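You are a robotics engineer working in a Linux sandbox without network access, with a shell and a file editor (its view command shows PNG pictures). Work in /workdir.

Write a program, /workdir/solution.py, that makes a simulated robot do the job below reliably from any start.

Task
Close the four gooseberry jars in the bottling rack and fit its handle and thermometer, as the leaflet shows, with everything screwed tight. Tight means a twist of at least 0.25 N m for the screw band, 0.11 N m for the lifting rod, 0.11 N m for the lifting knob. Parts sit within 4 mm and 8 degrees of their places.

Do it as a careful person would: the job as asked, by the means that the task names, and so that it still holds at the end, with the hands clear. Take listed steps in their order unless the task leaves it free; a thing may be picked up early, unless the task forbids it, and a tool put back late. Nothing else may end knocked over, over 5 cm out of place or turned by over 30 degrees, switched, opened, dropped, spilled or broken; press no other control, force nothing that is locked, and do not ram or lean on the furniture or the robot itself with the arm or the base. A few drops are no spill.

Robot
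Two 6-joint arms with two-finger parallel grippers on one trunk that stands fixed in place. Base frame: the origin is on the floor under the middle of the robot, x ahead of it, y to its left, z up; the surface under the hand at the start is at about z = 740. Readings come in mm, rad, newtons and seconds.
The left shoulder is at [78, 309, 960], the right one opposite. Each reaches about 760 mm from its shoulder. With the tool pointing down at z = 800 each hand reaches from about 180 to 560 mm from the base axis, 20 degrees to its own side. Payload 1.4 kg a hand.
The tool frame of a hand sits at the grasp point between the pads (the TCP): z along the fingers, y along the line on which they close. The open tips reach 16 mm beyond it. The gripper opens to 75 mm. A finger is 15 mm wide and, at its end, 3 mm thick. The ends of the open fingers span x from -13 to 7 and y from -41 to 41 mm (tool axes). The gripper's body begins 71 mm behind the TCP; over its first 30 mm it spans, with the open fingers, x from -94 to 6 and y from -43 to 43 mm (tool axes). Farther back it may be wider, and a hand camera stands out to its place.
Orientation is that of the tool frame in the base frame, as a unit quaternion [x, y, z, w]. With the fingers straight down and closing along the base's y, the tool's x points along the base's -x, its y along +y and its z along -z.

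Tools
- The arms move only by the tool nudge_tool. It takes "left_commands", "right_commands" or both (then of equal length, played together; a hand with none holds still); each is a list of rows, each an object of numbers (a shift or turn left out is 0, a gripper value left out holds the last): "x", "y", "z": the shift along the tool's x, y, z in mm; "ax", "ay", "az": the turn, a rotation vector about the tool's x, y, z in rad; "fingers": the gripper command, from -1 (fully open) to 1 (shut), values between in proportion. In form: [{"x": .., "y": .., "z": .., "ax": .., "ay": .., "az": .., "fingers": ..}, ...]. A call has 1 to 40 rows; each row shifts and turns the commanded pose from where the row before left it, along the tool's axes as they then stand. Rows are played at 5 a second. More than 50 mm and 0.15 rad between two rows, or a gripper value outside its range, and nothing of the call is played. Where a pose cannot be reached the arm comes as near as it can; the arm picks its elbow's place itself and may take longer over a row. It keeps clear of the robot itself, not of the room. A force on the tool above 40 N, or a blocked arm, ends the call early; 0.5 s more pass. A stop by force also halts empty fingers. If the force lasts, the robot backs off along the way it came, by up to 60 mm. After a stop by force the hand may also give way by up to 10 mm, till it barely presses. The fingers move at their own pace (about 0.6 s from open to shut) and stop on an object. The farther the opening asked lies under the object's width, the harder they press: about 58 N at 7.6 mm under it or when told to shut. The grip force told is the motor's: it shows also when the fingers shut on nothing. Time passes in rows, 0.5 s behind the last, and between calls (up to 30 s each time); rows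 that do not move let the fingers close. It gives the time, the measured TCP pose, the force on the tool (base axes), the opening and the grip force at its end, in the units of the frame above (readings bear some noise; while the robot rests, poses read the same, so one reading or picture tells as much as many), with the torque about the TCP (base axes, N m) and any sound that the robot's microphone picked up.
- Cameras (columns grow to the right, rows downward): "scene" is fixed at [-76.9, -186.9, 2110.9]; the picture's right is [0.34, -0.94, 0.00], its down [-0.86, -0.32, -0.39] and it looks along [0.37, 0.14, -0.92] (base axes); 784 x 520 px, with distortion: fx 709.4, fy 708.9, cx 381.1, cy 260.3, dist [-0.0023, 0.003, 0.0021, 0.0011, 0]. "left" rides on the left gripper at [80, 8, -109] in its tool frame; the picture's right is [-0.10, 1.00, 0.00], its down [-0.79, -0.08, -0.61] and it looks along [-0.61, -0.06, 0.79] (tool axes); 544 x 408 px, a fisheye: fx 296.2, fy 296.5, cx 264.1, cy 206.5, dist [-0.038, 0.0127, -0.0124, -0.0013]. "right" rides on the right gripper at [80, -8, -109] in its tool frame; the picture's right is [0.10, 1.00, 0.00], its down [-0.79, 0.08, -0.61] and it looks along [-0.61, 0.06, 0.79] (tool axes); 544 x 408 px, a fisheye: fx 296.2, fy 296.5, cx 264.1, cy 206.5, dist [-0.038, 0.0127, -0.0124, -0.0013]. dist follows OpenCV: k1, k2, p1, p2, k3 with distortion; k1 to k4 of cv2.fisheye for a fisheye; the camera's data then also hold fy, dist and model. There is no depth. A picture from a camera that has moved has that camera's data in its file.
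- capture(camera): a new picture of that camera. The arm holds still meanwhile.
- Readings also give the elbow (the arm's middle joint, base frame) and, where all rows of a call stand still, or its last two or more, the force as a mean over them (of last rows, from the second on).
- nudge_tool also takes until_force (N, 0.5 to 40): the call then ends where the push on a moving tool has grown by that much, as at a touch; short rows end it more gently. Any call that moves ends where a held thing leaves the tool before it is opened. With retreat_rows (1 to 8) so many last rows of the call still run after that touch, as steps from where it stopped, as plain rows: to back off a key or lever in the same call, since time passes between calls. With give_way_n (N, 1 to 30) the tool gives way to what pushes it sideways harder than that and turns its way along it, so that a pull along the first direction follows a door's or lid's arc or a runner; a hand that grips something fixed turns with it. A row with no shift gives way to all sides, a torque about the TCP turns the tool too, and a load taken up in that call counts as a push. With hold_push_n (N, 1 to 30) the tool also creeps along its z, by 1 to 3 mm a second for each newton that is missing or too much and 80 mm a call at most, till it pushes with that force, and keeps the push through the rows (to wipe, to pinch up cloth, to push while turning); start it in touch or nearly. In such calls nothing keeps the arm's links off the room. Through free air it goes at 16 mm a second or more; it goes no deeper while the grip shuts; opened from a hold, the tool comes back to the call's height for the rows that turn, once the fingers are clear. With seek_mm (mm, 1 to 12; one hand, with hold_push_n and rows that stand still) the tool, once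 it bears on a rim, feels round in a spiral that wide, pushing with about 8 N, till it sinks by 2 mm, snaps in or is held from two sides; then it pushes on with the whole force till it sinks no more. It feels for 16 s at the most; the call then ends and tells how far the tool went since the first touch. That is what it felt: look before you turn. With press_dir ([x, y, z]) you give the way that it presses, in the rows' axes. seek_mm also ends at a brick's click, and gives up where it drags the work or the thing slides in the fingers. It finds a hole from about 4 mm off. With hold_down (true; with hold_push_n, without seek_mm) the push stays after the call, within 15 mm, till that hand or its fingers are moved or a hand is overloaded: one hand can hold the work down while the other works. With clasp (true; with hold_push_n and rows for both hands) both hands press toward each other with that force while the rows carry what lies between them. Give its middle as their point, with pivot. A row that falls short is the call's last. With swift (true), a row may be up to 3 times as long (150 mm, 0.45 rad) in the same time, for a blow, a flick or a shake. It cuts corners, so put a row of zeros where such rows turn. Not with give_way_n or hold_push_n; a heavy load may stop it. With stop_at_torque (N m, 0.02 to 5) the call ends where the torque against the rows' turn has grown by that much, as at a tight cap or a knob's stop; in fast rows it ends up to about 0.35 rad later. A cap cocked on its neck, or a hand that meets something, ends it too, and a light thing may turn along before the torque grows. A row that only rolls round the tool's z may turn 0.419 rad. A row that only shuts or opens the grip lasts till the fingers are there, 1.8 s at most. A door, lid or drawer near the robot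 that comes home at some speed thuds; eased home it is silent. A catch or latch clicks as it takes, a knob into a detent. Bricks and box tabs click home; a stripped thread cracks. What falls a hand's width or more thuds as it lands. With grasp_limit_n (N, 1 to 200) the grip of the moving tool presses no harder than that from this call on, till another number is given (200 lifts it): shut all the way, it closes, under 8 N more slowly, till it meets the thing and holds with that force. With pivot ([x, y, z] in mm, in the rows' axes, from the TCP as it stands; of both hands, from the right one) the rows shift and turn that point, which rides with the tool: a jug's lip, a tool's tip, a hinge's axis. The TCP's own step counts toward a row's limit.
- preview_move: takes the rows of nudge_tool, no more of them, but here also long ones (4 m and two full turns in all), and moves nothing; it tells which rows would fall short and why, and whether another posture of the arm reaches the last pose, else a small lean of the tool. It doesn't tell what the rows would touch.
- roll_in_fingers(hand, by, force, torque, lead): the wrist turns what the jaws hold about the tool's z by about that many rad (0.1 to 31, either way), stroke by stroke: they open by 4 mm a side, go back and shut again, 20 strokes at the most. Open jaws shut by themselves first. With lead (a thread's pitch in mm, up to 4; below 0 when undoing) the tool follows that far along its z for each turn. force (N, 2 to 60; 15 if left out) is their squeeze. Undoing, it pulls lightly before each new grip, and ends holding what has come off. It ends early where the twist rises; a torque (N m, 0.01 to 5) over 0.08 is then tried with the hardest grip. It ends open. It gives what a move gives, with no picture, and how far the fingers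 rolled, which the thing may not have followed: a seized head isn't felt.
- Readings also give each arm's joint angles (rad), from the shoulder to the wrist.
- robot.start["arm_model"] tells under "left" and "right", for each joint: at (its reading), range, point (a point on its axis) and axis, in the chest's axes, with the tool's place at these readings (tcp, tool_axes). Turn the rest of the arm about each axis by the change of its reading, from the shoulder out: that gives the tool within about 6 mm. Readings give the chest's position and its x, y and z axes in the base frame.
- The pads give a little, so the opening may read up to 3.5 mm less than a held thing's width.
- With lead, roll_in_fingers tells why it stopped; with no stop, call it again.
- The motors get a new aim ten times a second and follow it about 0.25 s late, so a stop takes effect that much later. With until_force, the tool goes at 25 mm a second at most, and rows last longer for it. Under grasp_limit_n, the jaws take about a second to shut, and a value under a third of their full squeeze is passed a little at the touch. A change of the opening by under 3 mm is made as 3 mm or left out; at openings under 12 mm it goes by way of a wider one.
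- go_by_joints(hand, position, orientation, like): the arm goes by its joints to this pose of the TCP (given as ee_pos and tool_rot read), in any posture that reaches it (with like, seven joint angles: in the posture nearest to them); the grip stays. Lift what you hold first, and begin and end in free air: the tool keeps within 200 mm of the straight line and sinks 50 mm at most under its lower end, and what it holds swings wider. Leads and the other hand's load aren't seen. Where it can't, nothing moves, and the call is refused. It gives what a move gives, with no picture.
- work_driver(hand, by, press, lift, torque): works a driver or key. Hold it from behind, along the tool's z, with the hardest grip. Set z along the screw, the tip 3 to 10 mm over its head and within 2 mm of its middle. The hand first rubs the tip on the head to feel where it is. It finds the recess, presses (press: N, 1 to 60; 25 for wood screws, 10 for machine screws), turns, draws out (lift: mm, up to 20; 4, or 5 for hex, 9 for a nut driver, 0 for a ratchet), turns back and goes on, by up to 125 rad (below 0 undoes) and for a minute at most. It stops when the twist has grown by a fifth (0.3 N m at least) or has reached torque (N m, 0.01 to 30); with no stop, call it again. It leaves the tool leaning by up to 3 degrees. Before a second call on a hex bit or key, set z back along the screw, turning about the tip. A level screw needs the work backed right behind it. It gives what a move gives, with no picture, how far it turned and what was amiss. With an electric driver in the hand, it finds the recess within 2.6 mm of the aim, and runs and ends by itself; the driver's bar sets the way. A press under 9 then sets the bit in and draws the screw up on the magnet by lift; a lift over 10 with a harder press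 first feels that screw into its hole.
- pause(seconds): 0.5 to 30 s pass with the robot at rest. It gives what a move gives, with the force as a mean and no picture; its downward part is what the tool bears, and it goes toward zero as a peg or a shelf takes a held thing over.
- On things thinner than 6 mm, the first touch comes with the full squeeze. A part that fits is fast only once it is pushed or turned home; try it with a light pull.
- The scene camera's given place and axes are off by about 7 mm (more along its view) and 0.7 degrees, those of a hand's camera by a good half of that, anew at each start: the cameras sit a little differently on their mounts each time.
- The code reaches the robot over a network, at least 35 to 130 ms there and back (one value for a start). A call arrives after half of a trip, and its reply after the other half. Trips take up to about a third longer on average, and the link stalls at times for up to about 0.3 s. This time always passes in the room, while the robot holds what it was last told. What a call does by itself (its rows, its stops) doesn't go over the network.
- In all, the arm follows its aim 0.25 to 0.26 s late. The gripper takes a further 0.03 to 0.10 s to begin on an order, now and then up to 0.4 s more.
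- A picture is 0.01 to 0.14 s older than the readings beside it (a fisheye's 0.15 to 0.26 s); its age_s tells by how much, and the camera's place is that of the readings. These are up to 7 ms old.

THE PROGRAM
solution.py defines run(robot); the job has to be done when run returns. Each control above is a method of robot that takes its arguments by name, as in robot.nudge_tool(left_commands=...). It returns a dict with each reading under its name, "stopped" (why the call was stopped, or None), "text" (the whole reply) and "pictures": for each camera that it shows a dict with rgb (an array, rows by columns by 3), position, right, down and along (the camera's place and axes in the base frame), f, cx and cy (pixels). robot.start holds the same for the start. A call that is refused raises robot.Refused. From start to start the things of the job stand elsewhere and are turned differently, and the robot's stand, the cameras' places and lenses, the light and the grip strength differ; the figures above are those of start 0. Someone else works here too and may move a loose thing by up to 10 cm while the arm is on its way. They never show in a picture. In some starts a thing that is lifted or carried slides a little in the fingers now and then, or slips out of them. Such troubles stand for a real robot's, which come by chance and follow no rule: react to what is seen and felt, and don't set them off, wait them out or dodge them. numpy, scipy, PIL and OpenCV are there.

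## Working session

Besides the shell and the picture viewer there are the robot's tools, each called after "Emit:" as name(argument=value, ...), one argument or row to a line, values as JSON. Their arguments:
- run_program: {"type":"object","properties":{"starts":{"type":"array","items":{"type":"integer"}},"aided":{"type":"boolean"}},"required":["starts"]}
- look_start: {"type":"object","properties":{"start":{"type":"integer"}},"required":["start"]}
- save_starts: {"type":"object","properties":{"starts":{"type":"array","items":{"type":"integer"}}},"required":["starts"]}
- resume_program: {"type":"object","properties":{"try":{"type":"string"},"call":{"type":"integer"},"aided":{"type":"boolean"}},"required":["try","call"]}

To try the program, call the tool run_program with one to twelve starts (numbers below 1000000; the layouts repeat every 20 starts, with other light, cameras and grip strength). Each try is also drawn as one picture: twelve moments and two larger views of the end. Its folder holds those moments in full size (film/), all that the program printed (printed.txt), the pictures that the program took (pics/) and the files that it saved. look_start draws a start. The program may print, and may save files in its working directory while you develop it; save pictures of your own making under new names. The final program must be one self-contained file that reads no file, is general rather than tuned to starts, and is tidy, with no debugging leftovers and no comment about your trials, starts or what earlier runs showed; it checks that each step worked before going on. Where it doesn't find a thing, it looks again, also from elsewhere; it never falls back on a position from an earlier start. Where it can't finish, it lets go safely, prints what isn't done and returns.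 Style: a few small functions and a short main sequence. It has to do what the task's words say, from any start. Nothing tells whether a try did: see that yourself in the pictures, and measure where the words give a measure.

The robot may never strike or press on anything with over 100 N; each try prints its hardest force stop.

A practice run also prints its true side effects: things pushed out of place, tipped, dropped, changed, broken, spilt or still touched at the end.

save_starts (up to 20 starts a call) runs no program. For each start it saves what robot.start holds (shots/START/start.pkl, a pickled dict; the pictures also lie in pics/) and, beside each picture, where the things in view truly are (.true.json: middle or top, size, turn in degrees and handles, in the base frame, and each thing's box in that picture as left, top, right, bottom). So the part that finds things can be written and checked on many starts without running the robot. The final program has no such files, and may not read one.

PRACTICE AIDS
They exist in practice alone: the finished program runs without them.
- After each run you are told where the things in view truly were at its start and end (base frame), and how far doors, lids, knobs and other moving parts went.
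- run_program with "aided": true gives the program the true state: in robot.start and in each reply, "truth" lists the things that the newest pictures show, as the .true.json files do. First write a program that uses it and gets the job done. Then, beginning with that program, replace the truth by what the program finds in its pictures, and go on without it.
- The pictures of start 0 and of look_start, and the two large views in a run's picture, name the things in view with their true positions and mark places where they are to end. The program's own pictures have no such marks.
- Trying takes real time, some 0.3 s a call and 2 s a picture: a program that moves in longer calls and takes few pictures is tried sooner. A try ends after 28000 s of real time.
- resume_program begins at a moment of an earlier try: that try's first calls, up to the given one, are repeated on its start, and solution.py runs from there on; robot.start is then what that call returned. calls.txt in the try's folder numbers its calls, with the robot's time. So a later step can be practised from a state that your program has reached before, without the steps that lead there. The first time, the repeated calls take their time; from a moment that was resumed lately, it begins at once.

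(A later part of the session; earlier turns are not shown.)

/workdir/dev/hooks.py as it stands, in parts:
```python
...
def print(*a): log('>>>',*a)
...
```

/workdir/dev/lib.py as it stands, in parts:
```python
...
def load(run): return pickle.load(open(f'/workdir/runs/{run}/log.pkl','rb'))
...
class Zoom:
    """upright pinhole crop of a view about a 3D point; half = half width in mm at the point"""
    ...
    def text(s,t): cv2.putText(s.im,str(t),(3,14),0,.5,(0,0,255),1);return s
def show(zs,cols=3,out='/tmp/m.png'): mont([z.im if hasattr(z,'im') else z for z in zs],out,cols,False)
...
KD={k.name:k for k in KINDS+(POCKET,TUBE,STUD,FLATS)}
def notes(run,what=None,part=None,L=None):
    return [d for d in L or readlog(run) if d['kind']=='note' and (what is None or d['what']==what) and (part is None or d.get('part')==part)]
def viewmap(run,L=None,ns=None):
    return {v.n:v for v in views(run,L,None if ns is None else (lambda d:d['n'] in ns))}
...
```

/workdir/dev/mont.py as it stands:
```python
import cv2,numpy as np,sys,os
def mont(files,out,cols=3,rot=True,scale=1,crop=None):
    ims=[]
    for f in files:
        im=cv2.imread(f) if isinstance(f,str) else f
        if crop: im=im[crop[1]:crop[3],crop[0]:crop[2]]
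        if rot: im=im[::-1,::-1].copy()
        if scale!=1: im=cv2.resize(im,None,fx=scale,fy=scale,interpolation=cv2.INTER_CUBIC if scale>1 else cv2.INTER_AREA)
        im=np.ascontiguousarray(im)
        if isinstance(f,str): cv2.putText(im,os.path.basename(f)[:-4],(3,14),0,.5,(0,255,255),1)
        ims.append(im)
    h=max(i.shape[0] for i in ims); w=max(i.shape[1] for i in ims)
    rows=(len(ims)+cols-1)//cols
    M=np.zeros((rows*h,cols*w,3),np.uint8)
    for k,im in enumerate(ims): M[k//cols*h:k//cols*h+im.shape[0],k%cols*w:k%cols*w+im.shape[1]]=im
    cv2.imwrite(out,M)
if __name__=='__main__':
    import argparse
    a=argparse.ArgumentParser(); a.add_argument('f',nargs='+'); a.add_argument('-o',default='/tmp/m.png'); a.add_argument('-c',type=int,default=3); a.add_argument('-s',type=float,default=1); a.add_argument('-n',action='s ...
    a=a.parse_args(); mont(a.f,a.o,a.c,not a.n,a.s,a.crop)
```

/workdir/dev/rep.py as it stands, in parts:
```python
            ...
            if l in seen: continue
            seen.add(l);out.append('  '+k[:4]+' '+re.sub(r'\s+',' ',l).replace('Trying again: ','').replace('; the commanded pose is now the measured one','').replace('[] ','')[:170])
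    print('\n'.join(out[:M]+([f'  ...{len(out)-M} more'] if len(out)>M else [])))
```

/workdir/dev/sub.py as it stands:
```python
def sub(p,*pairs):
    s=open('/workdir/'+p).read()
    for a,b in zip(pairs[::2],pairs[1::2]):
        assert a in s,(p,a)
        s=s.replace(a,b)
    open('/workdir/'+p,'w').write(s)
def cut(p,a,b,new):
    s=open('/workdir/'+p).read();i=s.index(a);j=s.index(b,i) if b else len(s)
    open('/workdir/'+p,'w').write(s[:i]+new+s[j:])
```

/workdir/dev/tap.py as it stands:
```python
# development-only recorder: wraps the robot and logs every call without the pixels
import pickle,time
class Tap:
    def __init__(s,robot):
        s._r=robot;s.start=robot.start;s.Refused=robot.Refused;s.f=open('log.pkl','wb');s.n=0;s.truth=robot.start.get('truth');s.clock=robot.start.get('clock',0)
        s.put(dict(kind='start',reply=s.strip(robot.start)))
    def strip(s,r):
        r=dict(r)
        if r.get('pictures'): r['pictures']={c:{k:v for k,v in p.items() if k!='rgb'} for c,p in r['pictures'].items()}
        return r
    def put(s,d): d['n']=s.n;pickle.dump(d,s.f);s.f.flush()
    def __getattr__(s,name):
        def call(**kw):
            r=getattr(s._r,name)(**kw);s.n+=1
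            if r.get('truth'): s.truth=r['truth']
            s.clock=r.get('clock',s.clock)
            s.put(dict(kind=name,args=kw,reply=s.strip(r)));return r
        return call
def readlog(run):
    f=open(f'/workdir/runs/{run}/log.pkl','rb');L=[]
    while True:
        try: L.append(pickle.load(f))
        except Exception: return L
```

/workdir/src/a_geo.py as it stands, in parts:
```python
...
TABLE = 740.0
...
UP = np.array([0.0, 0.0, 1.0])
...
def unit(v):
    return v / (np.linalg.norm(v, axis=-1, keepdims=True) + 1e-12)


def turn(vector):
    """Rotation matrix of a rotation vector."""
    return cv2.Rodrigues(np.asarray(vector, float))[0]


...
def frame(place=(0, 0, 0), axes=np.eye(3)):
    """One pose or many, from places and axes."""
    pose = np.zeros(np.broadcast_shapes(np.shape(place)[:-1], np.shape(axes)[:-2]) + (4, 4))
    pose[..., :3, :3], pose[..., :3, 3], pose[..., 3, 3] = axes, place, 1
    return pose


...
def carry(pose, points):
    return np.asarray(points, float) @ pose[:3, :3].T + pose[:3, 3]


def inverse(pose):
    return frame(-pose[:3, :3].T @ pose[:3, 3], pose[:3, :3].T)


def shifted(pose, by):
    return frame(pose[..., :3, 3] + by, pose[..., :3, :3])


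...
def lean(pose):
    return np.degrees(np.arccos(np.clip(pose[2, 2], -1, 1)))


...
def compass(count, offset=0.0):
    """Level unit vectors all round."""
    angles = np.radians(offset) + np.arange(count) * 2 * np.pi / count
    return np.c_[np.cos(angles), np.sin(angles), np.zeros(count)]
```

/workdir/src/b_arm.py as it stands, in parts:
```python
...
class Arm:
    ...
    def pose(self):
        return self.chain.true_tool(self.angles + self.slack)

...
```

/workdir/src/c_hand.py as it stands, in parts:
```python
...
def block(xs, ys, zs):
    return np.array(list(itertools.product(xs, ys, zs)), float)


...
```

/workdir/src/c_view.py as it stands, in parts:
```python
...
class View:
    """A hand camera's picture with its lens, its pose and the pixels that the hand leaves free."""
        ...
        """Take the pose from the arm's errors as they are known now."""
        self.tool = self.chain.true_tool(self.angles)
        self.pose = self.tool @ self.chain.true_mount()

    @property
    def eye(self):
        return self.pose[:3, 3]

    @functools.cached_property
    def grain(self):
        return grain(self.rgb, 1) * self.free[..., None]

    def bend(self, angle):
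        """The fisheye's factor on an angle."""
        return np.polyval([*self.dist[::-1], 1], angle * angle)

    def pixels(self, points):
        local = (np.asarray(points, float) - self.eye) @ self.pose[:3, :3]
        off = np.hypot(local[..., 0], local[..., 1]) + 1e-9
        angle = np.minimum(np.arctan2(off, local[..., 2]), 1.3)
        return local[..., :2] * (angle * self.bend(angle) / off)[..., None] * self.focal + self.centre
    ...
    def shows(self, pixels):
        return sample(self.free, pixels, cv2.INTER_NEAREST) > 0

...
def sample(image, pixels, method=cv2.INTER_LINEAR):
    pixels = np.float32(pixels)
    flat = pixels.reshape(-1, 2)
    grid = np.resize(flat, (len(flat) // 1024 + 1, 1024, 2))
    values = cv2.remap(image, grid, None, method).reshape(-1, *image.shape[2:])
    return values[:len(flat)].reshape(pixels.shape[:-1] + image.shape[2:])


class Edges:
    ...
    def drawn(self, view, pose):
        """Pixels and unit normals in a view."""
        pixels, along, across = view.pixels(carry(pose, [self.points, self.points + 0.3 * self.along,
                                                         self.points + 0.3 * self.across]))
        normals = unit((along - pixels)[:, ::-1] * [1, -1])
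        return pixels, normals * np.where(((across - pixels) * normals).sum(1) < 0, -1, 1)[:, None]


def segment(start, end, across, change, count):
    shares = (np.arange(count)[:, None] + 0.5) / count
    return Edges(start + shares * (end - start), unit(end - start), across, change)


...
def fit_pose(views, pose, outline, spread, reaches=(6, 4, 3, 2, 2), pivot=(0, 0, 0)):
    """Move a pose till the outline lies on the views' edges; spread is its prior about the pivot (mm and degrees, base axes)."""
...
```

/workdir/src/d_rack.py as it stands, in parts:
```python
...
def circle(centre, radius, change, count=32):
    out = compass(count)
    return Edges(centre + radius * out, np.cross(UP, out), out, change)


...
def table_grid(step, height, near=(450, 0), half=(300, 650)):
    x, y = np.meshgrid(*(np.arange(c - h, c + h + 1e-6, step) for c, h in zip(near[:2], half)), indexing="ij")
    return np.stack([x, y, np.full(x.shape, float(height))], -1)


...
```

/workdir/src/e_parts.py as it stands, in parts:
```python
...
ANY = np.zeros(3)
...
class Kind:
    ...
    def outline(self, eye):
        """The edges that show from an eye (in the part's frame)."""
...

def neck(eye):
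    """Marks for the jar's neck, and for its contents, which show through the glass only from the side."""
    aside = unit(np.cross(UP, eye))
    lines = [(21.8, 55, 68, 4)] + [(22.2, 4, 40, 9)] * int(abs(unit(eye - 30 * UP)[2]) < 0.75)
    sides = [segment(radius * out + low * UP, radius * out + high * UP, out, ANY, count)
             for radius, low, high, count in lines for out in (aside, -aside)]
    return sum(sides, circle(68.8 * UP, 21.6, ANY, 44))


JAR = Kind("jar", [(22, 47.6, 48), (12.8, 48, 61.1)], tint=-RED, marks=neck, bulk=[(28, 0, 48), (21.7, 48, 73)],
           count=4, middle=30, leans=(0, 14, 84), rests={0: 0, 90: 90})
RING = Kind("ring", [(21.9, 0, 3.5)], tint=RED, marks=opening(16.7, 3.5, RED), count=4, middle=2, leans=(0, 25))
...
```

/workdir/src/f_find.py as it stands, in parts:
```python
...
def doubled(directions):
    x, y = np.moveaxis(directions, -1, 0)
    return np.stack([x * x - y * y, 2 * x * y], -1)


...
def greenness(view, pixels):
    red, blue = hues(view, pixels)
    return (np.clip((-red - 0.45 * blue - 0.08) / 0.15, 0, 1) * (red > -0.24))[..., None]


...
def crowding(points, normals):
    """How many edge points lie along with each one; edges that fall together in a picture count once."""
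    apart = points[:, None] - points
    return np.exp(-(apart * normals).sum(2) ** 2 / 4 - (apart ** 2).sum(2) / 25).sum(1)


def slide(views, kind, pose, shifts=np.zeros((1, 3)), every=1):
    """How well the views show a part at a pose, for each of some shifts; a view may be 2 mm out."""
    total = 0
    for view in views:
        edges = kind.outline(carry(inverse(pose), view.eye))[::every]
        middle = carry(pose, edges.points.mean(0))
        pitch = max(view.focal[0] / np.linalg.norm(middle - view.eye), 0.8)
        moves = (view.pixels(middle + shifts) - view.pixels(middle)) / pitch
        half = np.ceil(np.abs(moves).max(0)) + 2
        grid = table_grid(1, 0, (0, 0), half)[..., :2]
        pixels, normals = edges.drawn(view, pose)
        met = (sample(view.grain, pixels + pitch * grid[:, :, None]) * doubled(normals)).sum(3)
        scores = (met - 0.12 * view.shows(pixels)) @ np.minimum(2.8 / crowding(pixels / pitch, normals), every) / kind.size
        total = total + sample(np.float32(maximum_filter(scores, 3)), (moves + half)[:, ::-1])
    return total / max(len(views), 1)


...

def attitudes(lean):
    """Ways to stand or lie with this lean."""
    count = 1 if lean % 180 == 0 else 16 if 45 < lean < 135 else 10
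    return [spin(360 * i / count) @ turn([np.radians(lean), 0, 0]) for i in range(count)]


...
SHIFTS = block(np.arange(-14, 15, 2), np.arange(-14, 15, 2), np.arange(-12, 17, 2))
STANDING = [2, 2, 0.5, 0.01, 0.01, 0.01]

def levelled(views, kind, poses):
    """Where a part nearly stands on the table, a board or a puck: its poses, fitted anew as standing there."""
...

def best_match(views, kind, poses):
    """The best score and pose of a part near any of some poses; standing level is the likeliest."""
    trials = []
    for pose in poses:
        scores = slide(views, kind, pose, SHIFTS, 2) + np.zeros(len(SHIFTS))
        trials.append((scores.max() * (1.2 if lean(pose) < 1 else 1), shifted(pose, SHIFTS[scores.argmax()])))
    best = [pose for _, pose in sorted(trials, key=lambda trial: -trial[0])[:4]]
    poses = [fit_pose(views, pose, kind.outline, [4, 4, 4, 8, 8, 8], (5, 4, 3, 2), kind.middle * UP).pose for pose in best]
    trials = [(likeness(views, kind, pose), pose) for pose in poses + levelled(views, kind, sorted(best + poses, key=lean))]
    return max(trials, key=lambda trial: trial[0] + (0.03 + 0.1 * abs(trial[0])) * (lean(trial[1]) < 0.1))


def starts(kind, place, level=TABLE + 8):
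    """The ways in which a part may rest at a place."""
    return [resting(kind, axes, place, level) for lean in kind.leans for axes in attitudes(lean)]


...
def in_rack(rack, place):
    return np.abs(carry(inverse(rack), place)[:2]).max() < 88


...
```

Emit:
resume_program(
  try="054_start41",
  call=105,
  aided=true,
)

```text
start 41: the program ran to its end; ended at 300 s after 68 calls; force stops 0; side effects: br jar0 is still touched; picture: runs/058_start41/film.png
truly, at the start (base frame, mm): bottling rack middle [434.0, -58.0, 765.0], turned -98.0 degrees; gooseberry jar middle [262.0, -171.0, 782.0], turned -166.0 degrees; rubber ring middle [285.0, 135.0, 764.0], turned -90.0 degrees; glass lid middle [318.0, 343.0, 752.0], turned 130.0 degrees; gooseberry jar middle [353.0, -240.0, 786.0], turned -104.0 degrees; rubber ring middle [360.0, 135.0, 764.0], turned -90.0 degrees; glass lid middle [360.0, 210.0, 761.0], turned -90.0 degrees; gooseberry jar middle [433.0, -239.0, 786.0], turned -70.0 degrees; rubber ring middle [435.0, 135.0, 764.0], turned -90.0 degrees; glass lid middle [435.0, 210.0, 761.0], turned -90.0 degrees; gooseberry jar middle [599.0, -204.0, 776.0], turned -85.0 degrees; rubber ring middle [510.0, 135.0, 764.0], turned -90.0 degrees; glass lid middle [568.0, 129.0, 752.0], turned 2.0 degrees; bottling thermometer middle [510.0, 285.0, 821.0], turned -90.0 degrees; screw band middle [244.0, -272.0, 760.0], turned -175.0 degrees; screw band middle [353.0, -336.0, 760.0], turned -90.0 degrees
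truly, at the end (base frame, mm): bottling rack middle [434.0, -58.0, 765.0], turned -98.0 degrees; gooseberry jar middle [559.0, -159.0, 881.0], turned 160.0 degrees; rubber ring middle [285.0, 135.0, 764.0], turned -90.0 degrees; glass lid middle [318.0, 343.0, 752.0], turned 130.0 degrees; gooseberry jar middle [353.0, -240.0, 786.0], turned -104.0 degrees; rubber ring middle [360.0, 135.0, 764.0], turned -90.0 degrees; glass lid middle [360.0, 210.0, 761.0], turned -90.0 degrees; gooseberry jar middle [475.0, -111.0, 784.0], turned -39.0 degrees; rubber ring middle [435.0, 135.0, 764.0], turned -90.0 degrees; glass lid middle [435.0, 210.0, 761.0], turned -90.0 degrees; gooseberry jar middle [599.0, -204.0, 776.0], turned -85.0 degrees; rubber ring middle [510.0, 135.0, 764.0], turned -90.0 degrees; glass lid middle [568.0, 129.0, 752.0], turned 2.0 degrees; bottling thermometer middle [510.0, 285.0, 821.0], turned -90.0 degrees; screw band middle [244.0, -272.0, 760.0], turned -175.0 degrees; screw band middle [353.0, -336.0, 760.0], turned -90.0 degrees
1.4 15 [0.565, 0.0, 1.403, 0.929] [-0.  0. -0.] [ 0.  5. -2.]
1.1 15 [0.749, 0.0, 1.103, 1.042] [ 0. -0.  0.] [-0.  6. -2.]
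0.9 15 [0.869, 0.0, 0.888, 1.134] [ 0. -0. -0.] [-1.  6. -2.]
0.7 15 [1.0, 0.0, 0.648, 1.251] [3. 1. 4.] [-2.  6. -3.]
0.5 15 [1.122, 0.0, 0.445, 1.365] [19.  5. 24.] [-9.  4. -6.]
0.7 15 [0.96, 0.0, 0.693, 1.21] [-19.  -6. -23.] [-4.  6. -3.]
0.9 15 [0.878, 0.0, 0.913, 1.124] [-3. -1. -5.] [-2.  6. -2.]
1.1 15 [0.773, 0.0, 1.086, 1.052] [0. 0. 0.] [-1.  6. -2.]
1.9 15 [0.22, 0.0, 1.895, 0.787] [-0.  0.  0.] [ 1.  4. -2.]
0.9 15 [0.864, 0.0, 0.88, 1.136] [-0. -0.  1.] [-0.  6. -2.]
1.9 15 [0.22, 0.0, 1.894, 0.787] [0. 0. 0.] [ 1.  4. -7.]
1.1 15 [0.754, 0.0, 1.093, 1.051] [0. 0. 0.] [-1.  6. -8.]
1.1 40 [0.829, 0.0, 1.086, 0.571] [0. 0. 0.] [1. 6. 0.]
0.7 40 [1.054, 0.0, 0.674, 0.764] [ 6.  2. 12.] [-2.  7. -1.]
0.5 40 [1.054, 0.0, 0.684, 0.763] [-0.  1. -0.] [-1.  6. -1.]
1.5 40 [0.604, 0.0, 1.525, 0.396] [ -8.  -2. -10.] [2. 6. 0.]
```

```bash
cd /workdir; f(){ awk -v a=$2 -v b=$3 '$1>=a && $1<=b' runs/054_start$1/trace.txt | sed 's/  */ /g; s/; the commanded pose is now the measured one//' | cut -c1-165; }; f 53 150 300; echo; f 40 349 368
```

```text
 151 287 inspect jar r [ 600.8 -123.3 739.4] lean 0.0 yaw 15 moved [ 0.2 -1.3 -0.1] score 0.13 truth[604.0, -128.0, 776.0]740.0 y164.0 t0
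 151 287 leg r hold 0 cost 0.5 to [407.8 -6.8 748. ]
 153 290 refine [ 0.2 0.7 -0.7][-0. 0. 0.] score 0.07 share 0.37 truth[604.0, -128.0, 776.0]740.0 y164.0 t0
 153 290 refine [-0.1 -0.1 -0. ][-0. -0. 0.] score 0.09 share 0.26 truth[604.0, -128.0, 776.0]740.0 y164.0 t0
 160 297 at r pitch 20 [-0.5 -0. -0.5][-0.2 0. -0.1] F [ 1.5 0.8 -0.2]
 162 299 load w 51.8 pad [ 0.1 0. 11.1] [0. 0. 0.][0. 0. 0.] share 0.26 truth[604.0, -128.0, 776.0]740.0 y164.0 t0
 165 304 ! right stopped in row 6 (right hand): the held thing left the tool [] [] [ 570.8 -120.4 897. ]
 165 304 >>> Trying again: the right hand was stopped on its way.
 169 309 inspect FAIL jar [ 573.7 -119.5 781.2] [-0.01, array([ 550.4, -124.5, 787.1]), 83] 
 169 309 >>> Trying again: the jar is not where it was.
 203 349 STOCK jar(535,-161,82)
 207 371 inspect jar r [ 549.1 -136.7 768.2] lean 81.9 yaw -29 moved [-0.4 -1.9 1.3] score 0.16 truth[537.0, -173.0, 774.0]730.0 y159.0 t82
 207 371 leg r hold 1 cost 3.6 to [ 460. -240. 750.]
 209 381 refine [-0.3 -0. 0.3][ 0.3 0.4 -0.2] score 0.22 share 0.30 truth[537.0, -173.0, 774.0]730.0 y159.0 t82
 209 381 refine [-0.6 1. 0.3][-0. 0. -0.] score 0.24 share 0.39 truth[537.0, -173.0, 774.0]730.0 y159.0 t82
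 213 386 at r pitch 40 [ 0.1 -0.5 0.8][ 0. -0.1 -0.1] F [-0.8 0.6 -0.1]
 215 387 load w 41.7 pad [ 0.3 0. 11.2] [0. 0. 0.][0. 0. 0.] share 0.39 truth[537.0, -171.0, 773.0]731.0 y159.0 t85
 219 396 load w 41.7 pad [ 0.3 0. 11.2] [0. 0. 0.][0. 0. 0.] share 0.39 truth[462.0, -249.0, 802.0]763.0 y62.0 t4
 222 399 press -5 from [ 0.4 -0.8 6.5] to [ 0.6 -0.2 5.4] F [ 0.2 -1.2 1.5] w 41.7
 225 403 PUT DOWN jar [ 460.5 -239.9 785.5] lean 0
 229 410 inspect jar r [ 461.3 -242.5 750.3] lean 0.0 yaw 30 moved [ 0.8 -2.6 -5.2] score 0.27 truth[465.0, -248.0, 786.0]750.0 y61.0 t0
 229 410 leg r hold 0 cost 0.2 to [407.8 -6.8 748. ]
 231 413 refine [-0.2 0.2 0.3][-0. 0. 0.] score 0.22 share 0.50 truth[465.0, -248.0, 786.0]750.0 y61.0 t0
 231 413 refine [-0.3 0.6 -0. ][-0. 0. -0.] score 0.22 share 0.58 truth[465.0, -248.0, 786.0]750.0 y61.0 t0
 237 419 at r pitch 5 [ 0.5 0.6 -0.5][ 0.2 -0.1 -0. ] F [ 0.9 0.1 -0.2]
 239 421 load w 52.1 pad [ 2.2 0. 10.7] [0. 0. 0.][0. 0. 0.] share 0.58 truth[465.0, -248.0, 786.0]750.0 y61.0 t0
 242 426 ! right stopped in row 6 (right hand): the held thing left the tool [] [] [ 463.5 -243.6 906. ]
 242 426 >>> Trying again: the right hand was stopped on its way.
 244 428 load lost w 0.0
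 244 428 >>> Trying again: the jar has slipped.
 248 434 inspect FAIL jar [ 540.5 -240. 780.2] [0.0, array([ 543.3, -254.5, 759.1]), 84] 
 248 434 >>> Trying again: the jar is not where it was.
 282 473 STOCK jar(481,-191,21)
 286 489 inspect FAIL jar [ 480.6 -190.7 770.8] [0.07, array([ 497.6, -202.2, 764.3]), 82] truth[495.0, -180.0, 774.0]727.0 y-90.0 t116
 286 489 >>> Trying again: the jar is not where it was.

 349 610 inspect ring l [565.5 161.8 745.2] lean 20.4 yaw 14 moved [ 3.9 3.6 -5.9] score 0.33 truth[562.0, 155.0, 749.0]737.0 y-46.0 t21
 349 610 leg l hold 0 cost 1.1 to [396.4 -20.1 818. ]
 351 616 refine [ 0.3 0.1 -0.2][ 0.3 0.4 -0.1] score 0.20 share 0.55 truth[562.0, 155.0, 749.0]737.0 y-46.0 t21
 351 616 refine [0.8 0. 0.1][ 0. 0. -0.] score 0.23 share 0.56 truth[562.0, 155.0, 749.0]737.0 y-46.0 t21
 359 625 at l pitch 35 [ 2.4 -1. 3.1][-0.1 -0.5 0.3] F [ 1.4 -0.6 0.4]
 361 627 load w 5.1 pad [ 4.6 -19.2 16.3] [0.1 0.1 0.1][ 0. -0.1 -0. ] share 0.17 truth[560.0, 157.0, 750.0]739.0 y-53.0 t19
 364 634 ! left stopped in row 12 (left hand): the arm was blocked [] [] [398.1 6.1 864.2]
 364 634 >>> Trying again: the left hand was stopped on its way.
 366 640 load w 4.8 pad [ 4.9 -19.2 16.5] [0.3 0.1 0.3][ 0. -0. -0.] share 0.21 truth[527.0, 388.0, 792.0]788.0 y-35.0 t3
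```

```bash
cd /workdir && cat dev/insp.py; cat > /tmp/a.py <<'E'
from lib import *
Z=[]
for r,ns in [('049_start2',[155,186,260]),('054_start53',[207,286]),('049_start15',[])]:
    L=readlog(r);N=[d for d in notes(r,'inspect','jar',L) if d['n'] in ns or (not ns and lean(d['pose'])>12)][:3 if ns else 1]
    for d in N:
        V=viewmap(r,L,d['views'])
        for v in V.values():
            T=min([t for t in v.truth if 'jar' in t['name']],key=lambda t:np.linalg.norm(np.array(t['centre'])-carry(d['pose'],30*UP)))
            Z.append(Zoom(v,T['centre'],62,300).text(f"{r[9:]} {v.n} t{T['tilt']}"))
print(T)
show(Z,4)
E
dev/py /tmp/a.py
```

```text
from lib import *
def cases(run):
    L=readlog(run);k=int(run.split('start')[1])%20;T=json.load(open(f'/workdir/shots/{k}/pics/000_scene.true.json'))['things']
    N=[d for d in notes(run,'inspect',L=L) if d['ok']];VM=viewmap(run,L,{n for d in N for n in d['views']})
    for d in N:
        kd=KD[d['part']];P=carry(d['pose'],kd.middle*UP);t=[t for t in T if kd.name in t['name'] and np.hypot(*(np.array(t['centre'][:2])-P[:2]))<20]
        yield kd,d,[VM[n] for n in d['views']],(t or [None])[0]
if __name__=='__main__':
  for run in sys.argv[2:]:
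    out=[]
    for kd,d,V,t in cases(run):
        if kd.name not in sys.argv[1]: continue
        P=carry(d['pose'],kd.middle*UP)+[5,-4,0]
        s,p=best_match(V,kd,starts(kd,P));q=carry(p,t['size'][2]/2*UP)-t['centre'] if t else p[:3,3]*[0,0,1]
        out.append(f"{kd.name[:3]} {100*s:.0f} l{lean(p):.0f}/{t['tilt'] if t else '?'} {np.round(q).astype(int)}")
    print(run,' | '.join(out),flush=True)
{'name': 'gooseberry jar', 'centre': [646.0, -73.0, 783.0], 'size': [52.0, 60.0, 73.0], 'yaw': 177.0, 'tilt': 25, 'foot_top_z': [734.0, 833.0]}
```

View /tmp/m.png

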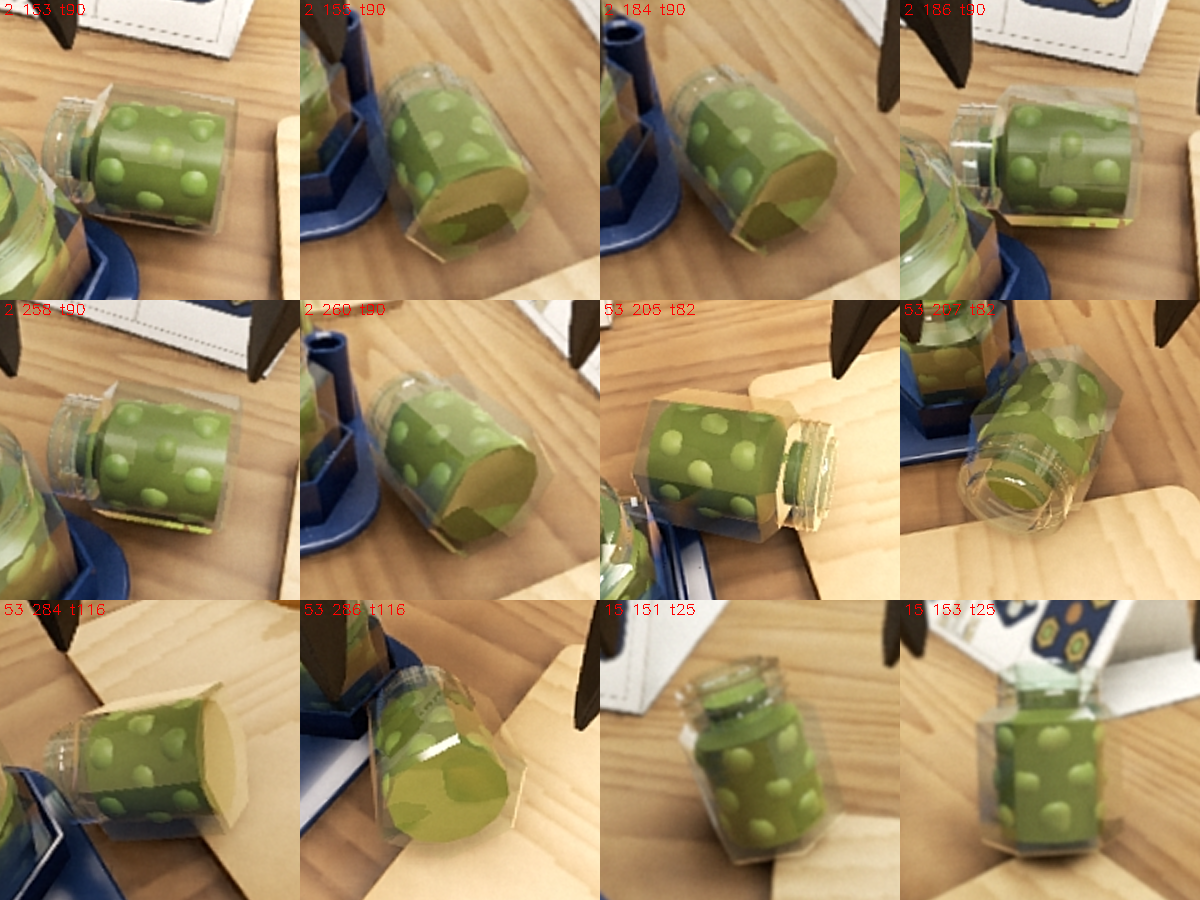

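```bash
cd /workdir && cat > dev/bench.py <<'E'
"""bench.py make | bench.py kinds [odd] : close-view pose benchmark against truth"""
from lib import *
MID=dict(jar=36.5,ring=1.75,lid=11,band=10.5,thermometer=71)
def make(runs):
    for r in runs:
        f=f'/workdir/dev/cache/b_{r}.pkl'
        if os.path.exists(f): continue
        L=readlog(r);N=notes(r,'inspect',L=L);C=[];st=notes(r,'state',L=L)
        ns=sorted({d['n'] for d in L if d['kind']=='view'});VM=viewmap(r,L,{n for d in N for n in d['views']})
        for d in N:
            if d['views'][-1]!=d['n']: continue
            kd=KD[d['part']];P=carry(d['pose'],kd.middle*UP);V=[VM[n] for n in d['views']];T=V[-1].truth or []
            t=[t for t in T if kd.name in t['name'] and np.hypot(*(np.array(t['centre'][:2])-P[:2]))<40]
            t=min(t,key=lambda t:np.hypot(*(np.array(t['centre'][:2])-P[:2]))) if t else None
            if sum(c['part']==kd.name and np.linalg.norm(c['place']-P)<25 for c in C)>=3: continue
            for v in V: v.chain=None;v.rgb=None;v.truth=None
            C.append(dict(run=r,n=d['n'],part=kd.name,place=P,pose=d['pose'],t=t,V=V,ok=d['ok'],rack=[s for s in st if s['n']<=d['n']][-1]['rack']))
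        off=np.median([carry(c['pose'],MID[c['part']]*UP)-c['t']['centre'] for c in C if c['t'] and c['ok'] and lean(c['pose'])<1 and c['part'] in('ring','band','jar')],0)
        for c in C: c['off']=off;c['V']=[v.__dict__ for v in c['V']]
        pickle.dump(C,open(f,'wb'))
def cases(kinds,odd=False,runs='*'):
    for f in sorted(glob.glob(f'/workdir/dev/cache/b_{runs}.pkl')):
        for c in pickle.load(open(f,'rb')):
            tilt=c['t']['tilt'] if c['t'] else lean(c['pose'])
            if c['part'] not in kinds or (odd is not None and (min(tilt,180-tilt if c['part']=='ring' else 999)>3)!=odd): continue
            V=[]
            for d in c['V']: v=View.__new__(View);v.__dict__.update(d);v.rgb=cv2.GaussianBlur(np.float32(v.raw),(0,0),.6);V.append(v)
            c['V']=V;yield c
def judge(c,s,p):
    t=c['t']
    if not t: return f"{100*s:.0f} l{lean(p):.0f} {carry(p,KD[c['part']].middle*UP).round(0)}",0
    q=carry(p,MID[c['part']]*UP)-t['centre']-c['off'];tl=min(t['tilt'],180-t['tilt']) if c['part']=='ring' else t['tilt']
    return f"{100*s:.0f} l{lean(p):.0f}/{tl} {np.round(q).astype(int)}",np.linalg.norm(q)/3.5+abs(lean(p)-tl)/8
if __name__=='__main__':
  if sys.argv[1]=='make': make([os.path.basename(d) for a in sys.argv[2:] for d in sorted(glob.glob(f'/workdir/runs/{a}_*'))]);sys.exit()
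  odd={'odd':True,'even':False,'all':None}[sys.argv[2]];R=[];t0=time.time()
  for c in cases(sys.argv[1],odd):
    kd=KD[c['part']];P=c['place']+[4,-3,0];s,p=best_match(c['V'],kd,starts(kd,P,c['pose'][2,3] if in_rack(c['rack'],P) else TABLE+8));txt,e=judge(c,s,p);R.append((e,s))
    if odd or e>1.3: print(c['run'][:3]+c['run'][9:],c['n'],kd.name[:3],txt,'BAD' if e>1.6 else '',end=' | ',flush=True)
  R=np.array(R);print('\n',len(R),'err',np.percentile(R[:,0],[50,90]),'bad',(R[:,0]>1.6).sum(),'score',np.percentile(R[:,1],[0,10,50]),'s/case',round((time.time()-t0)/len(R),1))
E
cd dev; ./py bench.py make 049 054; (./py bench.py jar even > /tmp/p1.txt &); ./py bench.py jar odd; sleep 20; cat /tmp/p1.txt
```

```text
04912 182 jar 18 l14/17 [ 0  0 -1]  | 04915 153 jar 12 l17/25 [0 2 0] BAD | 04915 191 jar 12 l15/25 [ 0 -2 -2] BAD | 0492 155 jar 9 l84/90 [  1 -20   1] BAD | 0492 169 jar 7 l87/90 [-11 -18  20] BAD | 0492 186 jar 6 l85/90 [-15 -22  22] BAD | 0497 71 jar 13 l83/79 [0 3 4] BAD | 0499 70 jar 25 l8/9 [ 1 -2 -1]  | 0499 126 jar 19 l16/16 [ 0 -1  0]  | 05441 95 jar 21 l14/14 [-1  2  2]  | 05448 149 jar 24 l13/12 [-1  1 -2]  | 05449 95 jar 17 l15/16 [-1 -2  0]  | 05449 123 jar 23 l10/10 [ 1  0 -1]  | 05453 207 jar 10 l85/82 [-4  2  1]  | 05453 286 jar 9 l87/116 [-8 -9  4] BAD | 05453 324 jar 9 l89/116 [-14 -15   9] BAD | 05453 362 jar 8 l85/116 [-9 -9  5] BAD | 05455 226 jar 11 l13/25 [ 0  0 -3] BAD | 
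 18 err [1.7  9.01] bad 10 score [0.06 0.08 0.12] s/case 0.8
0490 70 jar 19 l3/0 [1 1 4] BAD | 0497 153 jar 15 l0/0 [-4 -5  0] BAD | 0497 201 jar 18 l2/0 [-4 -4 -3] BAD | 
```

```bash
cd /workdir && cp -r src /tmp/src_054 && cat > /tmp/e.py <<'E'
from sub import *
cut('src/e_parts.py','def neck(eye):','JAR = Kind','''def neck(eye):
    """Marks for the jar's neck, and for its contents, which show through the glass only from the side."""
    aside, steep = unit(np.cross(UP, eye)), unit(eye - 30 * UP)[2]
    lines = [(21.8, 55, 68, 4)] + [(22.2, 4, 40, 9)] * int(abs(steep) < 0.75)
    sides = [segment(radius * out + low * UP, radius * out + high * UP, out, ANY, count)
             for radius, low, high, count in lines for out in (aside, -aside)]
    base = circle(4 * UP, 22, ANY, 40)
    return sum(sides, circle(68.8 * UP, 21.6, ANY, 44) + base[(steep < 0.6) & ((eye[2] < 0) | (base.points[:, :2] @ eye[:2] > 0))])


''')
cut('src/f_find.py','def slide(','def attitudes','''def rim_of(pixels, count=40):
    """Evenly spaced pixels round the hull of some others."""
    corners = cv2.convexHull(np.float32(pixels))[:, 0]
    corners = np.vstack([corners, corners[:1]])
    lengths = np.r_[0, np.cumsum(np.linalg.norm(np.diff(corners, axis=0), axis=1))]
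    return np.stack([np.interp(np.arange(count) / count * lengths[-1], lengths, side) for side in corners.T], 1)


CONTENTS = [np.vstack([(radius + grown) * compass(12) + (z + grown * end) * UP for radius, z, end in ((22, 4, -1), (22, 48, 1), (13, 61, 1))])
            for grown in (-4, 4)]


def green_contrast(view, pose, moves):
    """How much greener a view is just inside the outline of a jar's contents than just outside, for some moves in pixels."""
    inside, outside = (sample(view.green, rim_of(view.pixels(carry(pose, points))) + moves[:, :, None]).mean(2) for points in CONTENTS)
    return inside - 0.7 * outside


def slide(views, kind, pose, shifts=np.zeros((1, 3)), every=1):
    """How well the views show a part at a pose, for each of some shifts; a view may be 2 mm out."""
    total = np.zeros(len(shifts))
    for view in views:
        edges = kind.outline(carry(inverse(pose), view.eye))[::every]
        middle = carry(pose, edges.points.mean(0))
        pitch = max(view.focal[0] / np.linalg.norm(middle - view.eye), 0.8)
        moves = (view.pixels(middle + shifts) - view.pixels(middle)) / pitch
        half = np.ceil(np.abs(moves).max(0)) + 2
        grid = pitch * table_grid(1, 0, (0, 0), half)[..., :2]
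        pixels, normals = edges.drawn(view, pose)
        met = (sample(view.grain, pixels + grid[:, :, None]) * doubled(normals)).sum(3)
        scores = (met - 0.12 * view.shows(pixels)) @ np.minimum(2.8 / crowding(pixels / pitch, normals), every) / kind.size
        if kind is JAR:
            scores += 0.25 * green_contrast(view, pose, grid)
        total = total + sample(np.float32(maximum_filter(scores, 3)), (moves + half)[:, ::-1])
    return total / max(len(views), 1)


def likeness(views, kind, pose):
    """How plainly the views show a part at a pose."""
    return slide(views, kind, pose)[0]


''')
cut('src/f_find.py','def best_match(','def starts','''def best_shift(views, kind, pose, shifts):
    """The best score and pose of a part among some shifts of a pose."""
    scores = slide(views, kind, pose, shifts, 2)
    return scores.max(), shifted(pose, shifts[scores.argmax()])


def best_of(trials):
    return max(trials, key=lambda trial: trial[0])


def tipped(views, kind, pose):
    """A part's pose, tipped about its middle step by step while the views show it better."""
    best, middle = best_shift(views, kind, pose, SMALL_SHIFTS), frame(kind.bulk[-1, 2] / 2 * UP)
    for step in np.array([11, 11, 11, 5, 5]) * min(1, 70 / kind.bulk[-1, 2]):
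        tips = [best[1] @ middle @ frame(axes=turn(np.radians(step) * axis)) @ inverse(middle) for axis in compass(4)]
        best = best_of([best] + [best_shift(views, kind, tip, SMALL_SHIFTS) for tip in tips])
    return best[1]


def best_match(views, kind, poses):
    """The best score and pose of a part near any of some poses; standing level is the likeliest."""
    trials = [best_shift(views, kind, pose, SHIFTS) for pose in poses]
    best = [pose for _, pose in sorted(trials, key=lambda trial: -trial[0] * (1.2 if lean(trial[1]) < 1 else 1))[:4]]
    poses = [fit_pose(views, tipped(views, kind, pose), kind.outline, [4, 4, 4, 8, 8, 8], (5, 4, 3, 2), kind.middle * UP).pose for pose in best]
    trials = [(likeness(views, kind, pose), pose) for pose in poses + levelled(views, kind, sorted(best + poses, key=lean))]
    return max(trials, key=lambda trial: trial[0] + (0.03 + 0.1 * abs(trial[0])) * (lean(trial[1]) < 0.1))


''')
sub('src/f_find.py','STANDING = [','SMALL_SHIFTS = block(*[range(-4, 5, 2)] * 3)\nSTANDING = [')
sub('src/c_view.py','''    def bend(self, angle):''','''    @functools.cached_property
    def green(self):
        return cv2.GaussianBlur(np.float32(greenness(self, np.indices(self.free.shape)[::-1].transpose(1, 2, 0))), (0, 0), 1.5) * self.free

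    def bend(self, angle):''')
E
dev/py /tmp/e.py; cd dev;  (./py bench.py jar even > /tmp/p1.txt &); ./py bench.py jar odd; sleep 75; cat /tmp/p1.txt
```

```text
04912 182 jar 36 l18/17 [-1  0  0]  | 04915 153 jar 28 l24/25 [-2 -1  0]  | 04915 191 jar 30 l25/25 [ 0 -1 -1]  | 0492 155 jar 23 l90/90 [ 0  5 -7] BAD | 0492 169 jar 23 l94/90 [-1  4 -6] BAD | 0492 186 jar 22 l90/90 [ 1  4 -5] BAD | 0497 71 jar 29 l80/79 [-2  3  1]  | 0499 70 jar 34 l9/9 [ 1 -2  0]  | 0499 126 jar 27 l17/16 [-1 -1  0]  | 05441 95 jar 28 l14/14 [-1  2  2]  | 05448 149 jar 34 l13/12 [-1  1 -2]  | 05449 95 jar 30 l16/16 [-1 -1  0]  | 05449 123 jar 30 l10/10 [ 1  0 -1]  | 05453 207 jar 30 l83/82 [-2 -3 -1]  | 05453 286 jar 18 l79/116 [-10 -13   2] BAD | 05453 324 jar 18 l75/116 [-9 -9  5] BAD | 05453 362 jar 18 l73/116 [-11 -11   9] BAD | 05455 226 jar 31 l25/25 [ 0  0 -1]  | 
 18 err [0.85 9.1 ] bad 6 score [0.18 0.18 0.29] s/case 1.8
0490 70 jar 29 l2/0 [2 0 3]  | 0497 153 jar 20 l0/0 [-4 -5  0] BAD | 0497 201 jar 26 l2/0 [-4 -4 -5] BAD | 0497 207 jar 13 l0/0 [ 2  0 13] BAD | 05449 151 jar 20 l0/0 [-4 -2  0]  | 05453 70 jar 31 l2/0 [-2 -1  3]  | 05454 120 jar 28 l0/0 [-1  0 10] BAD | 
```

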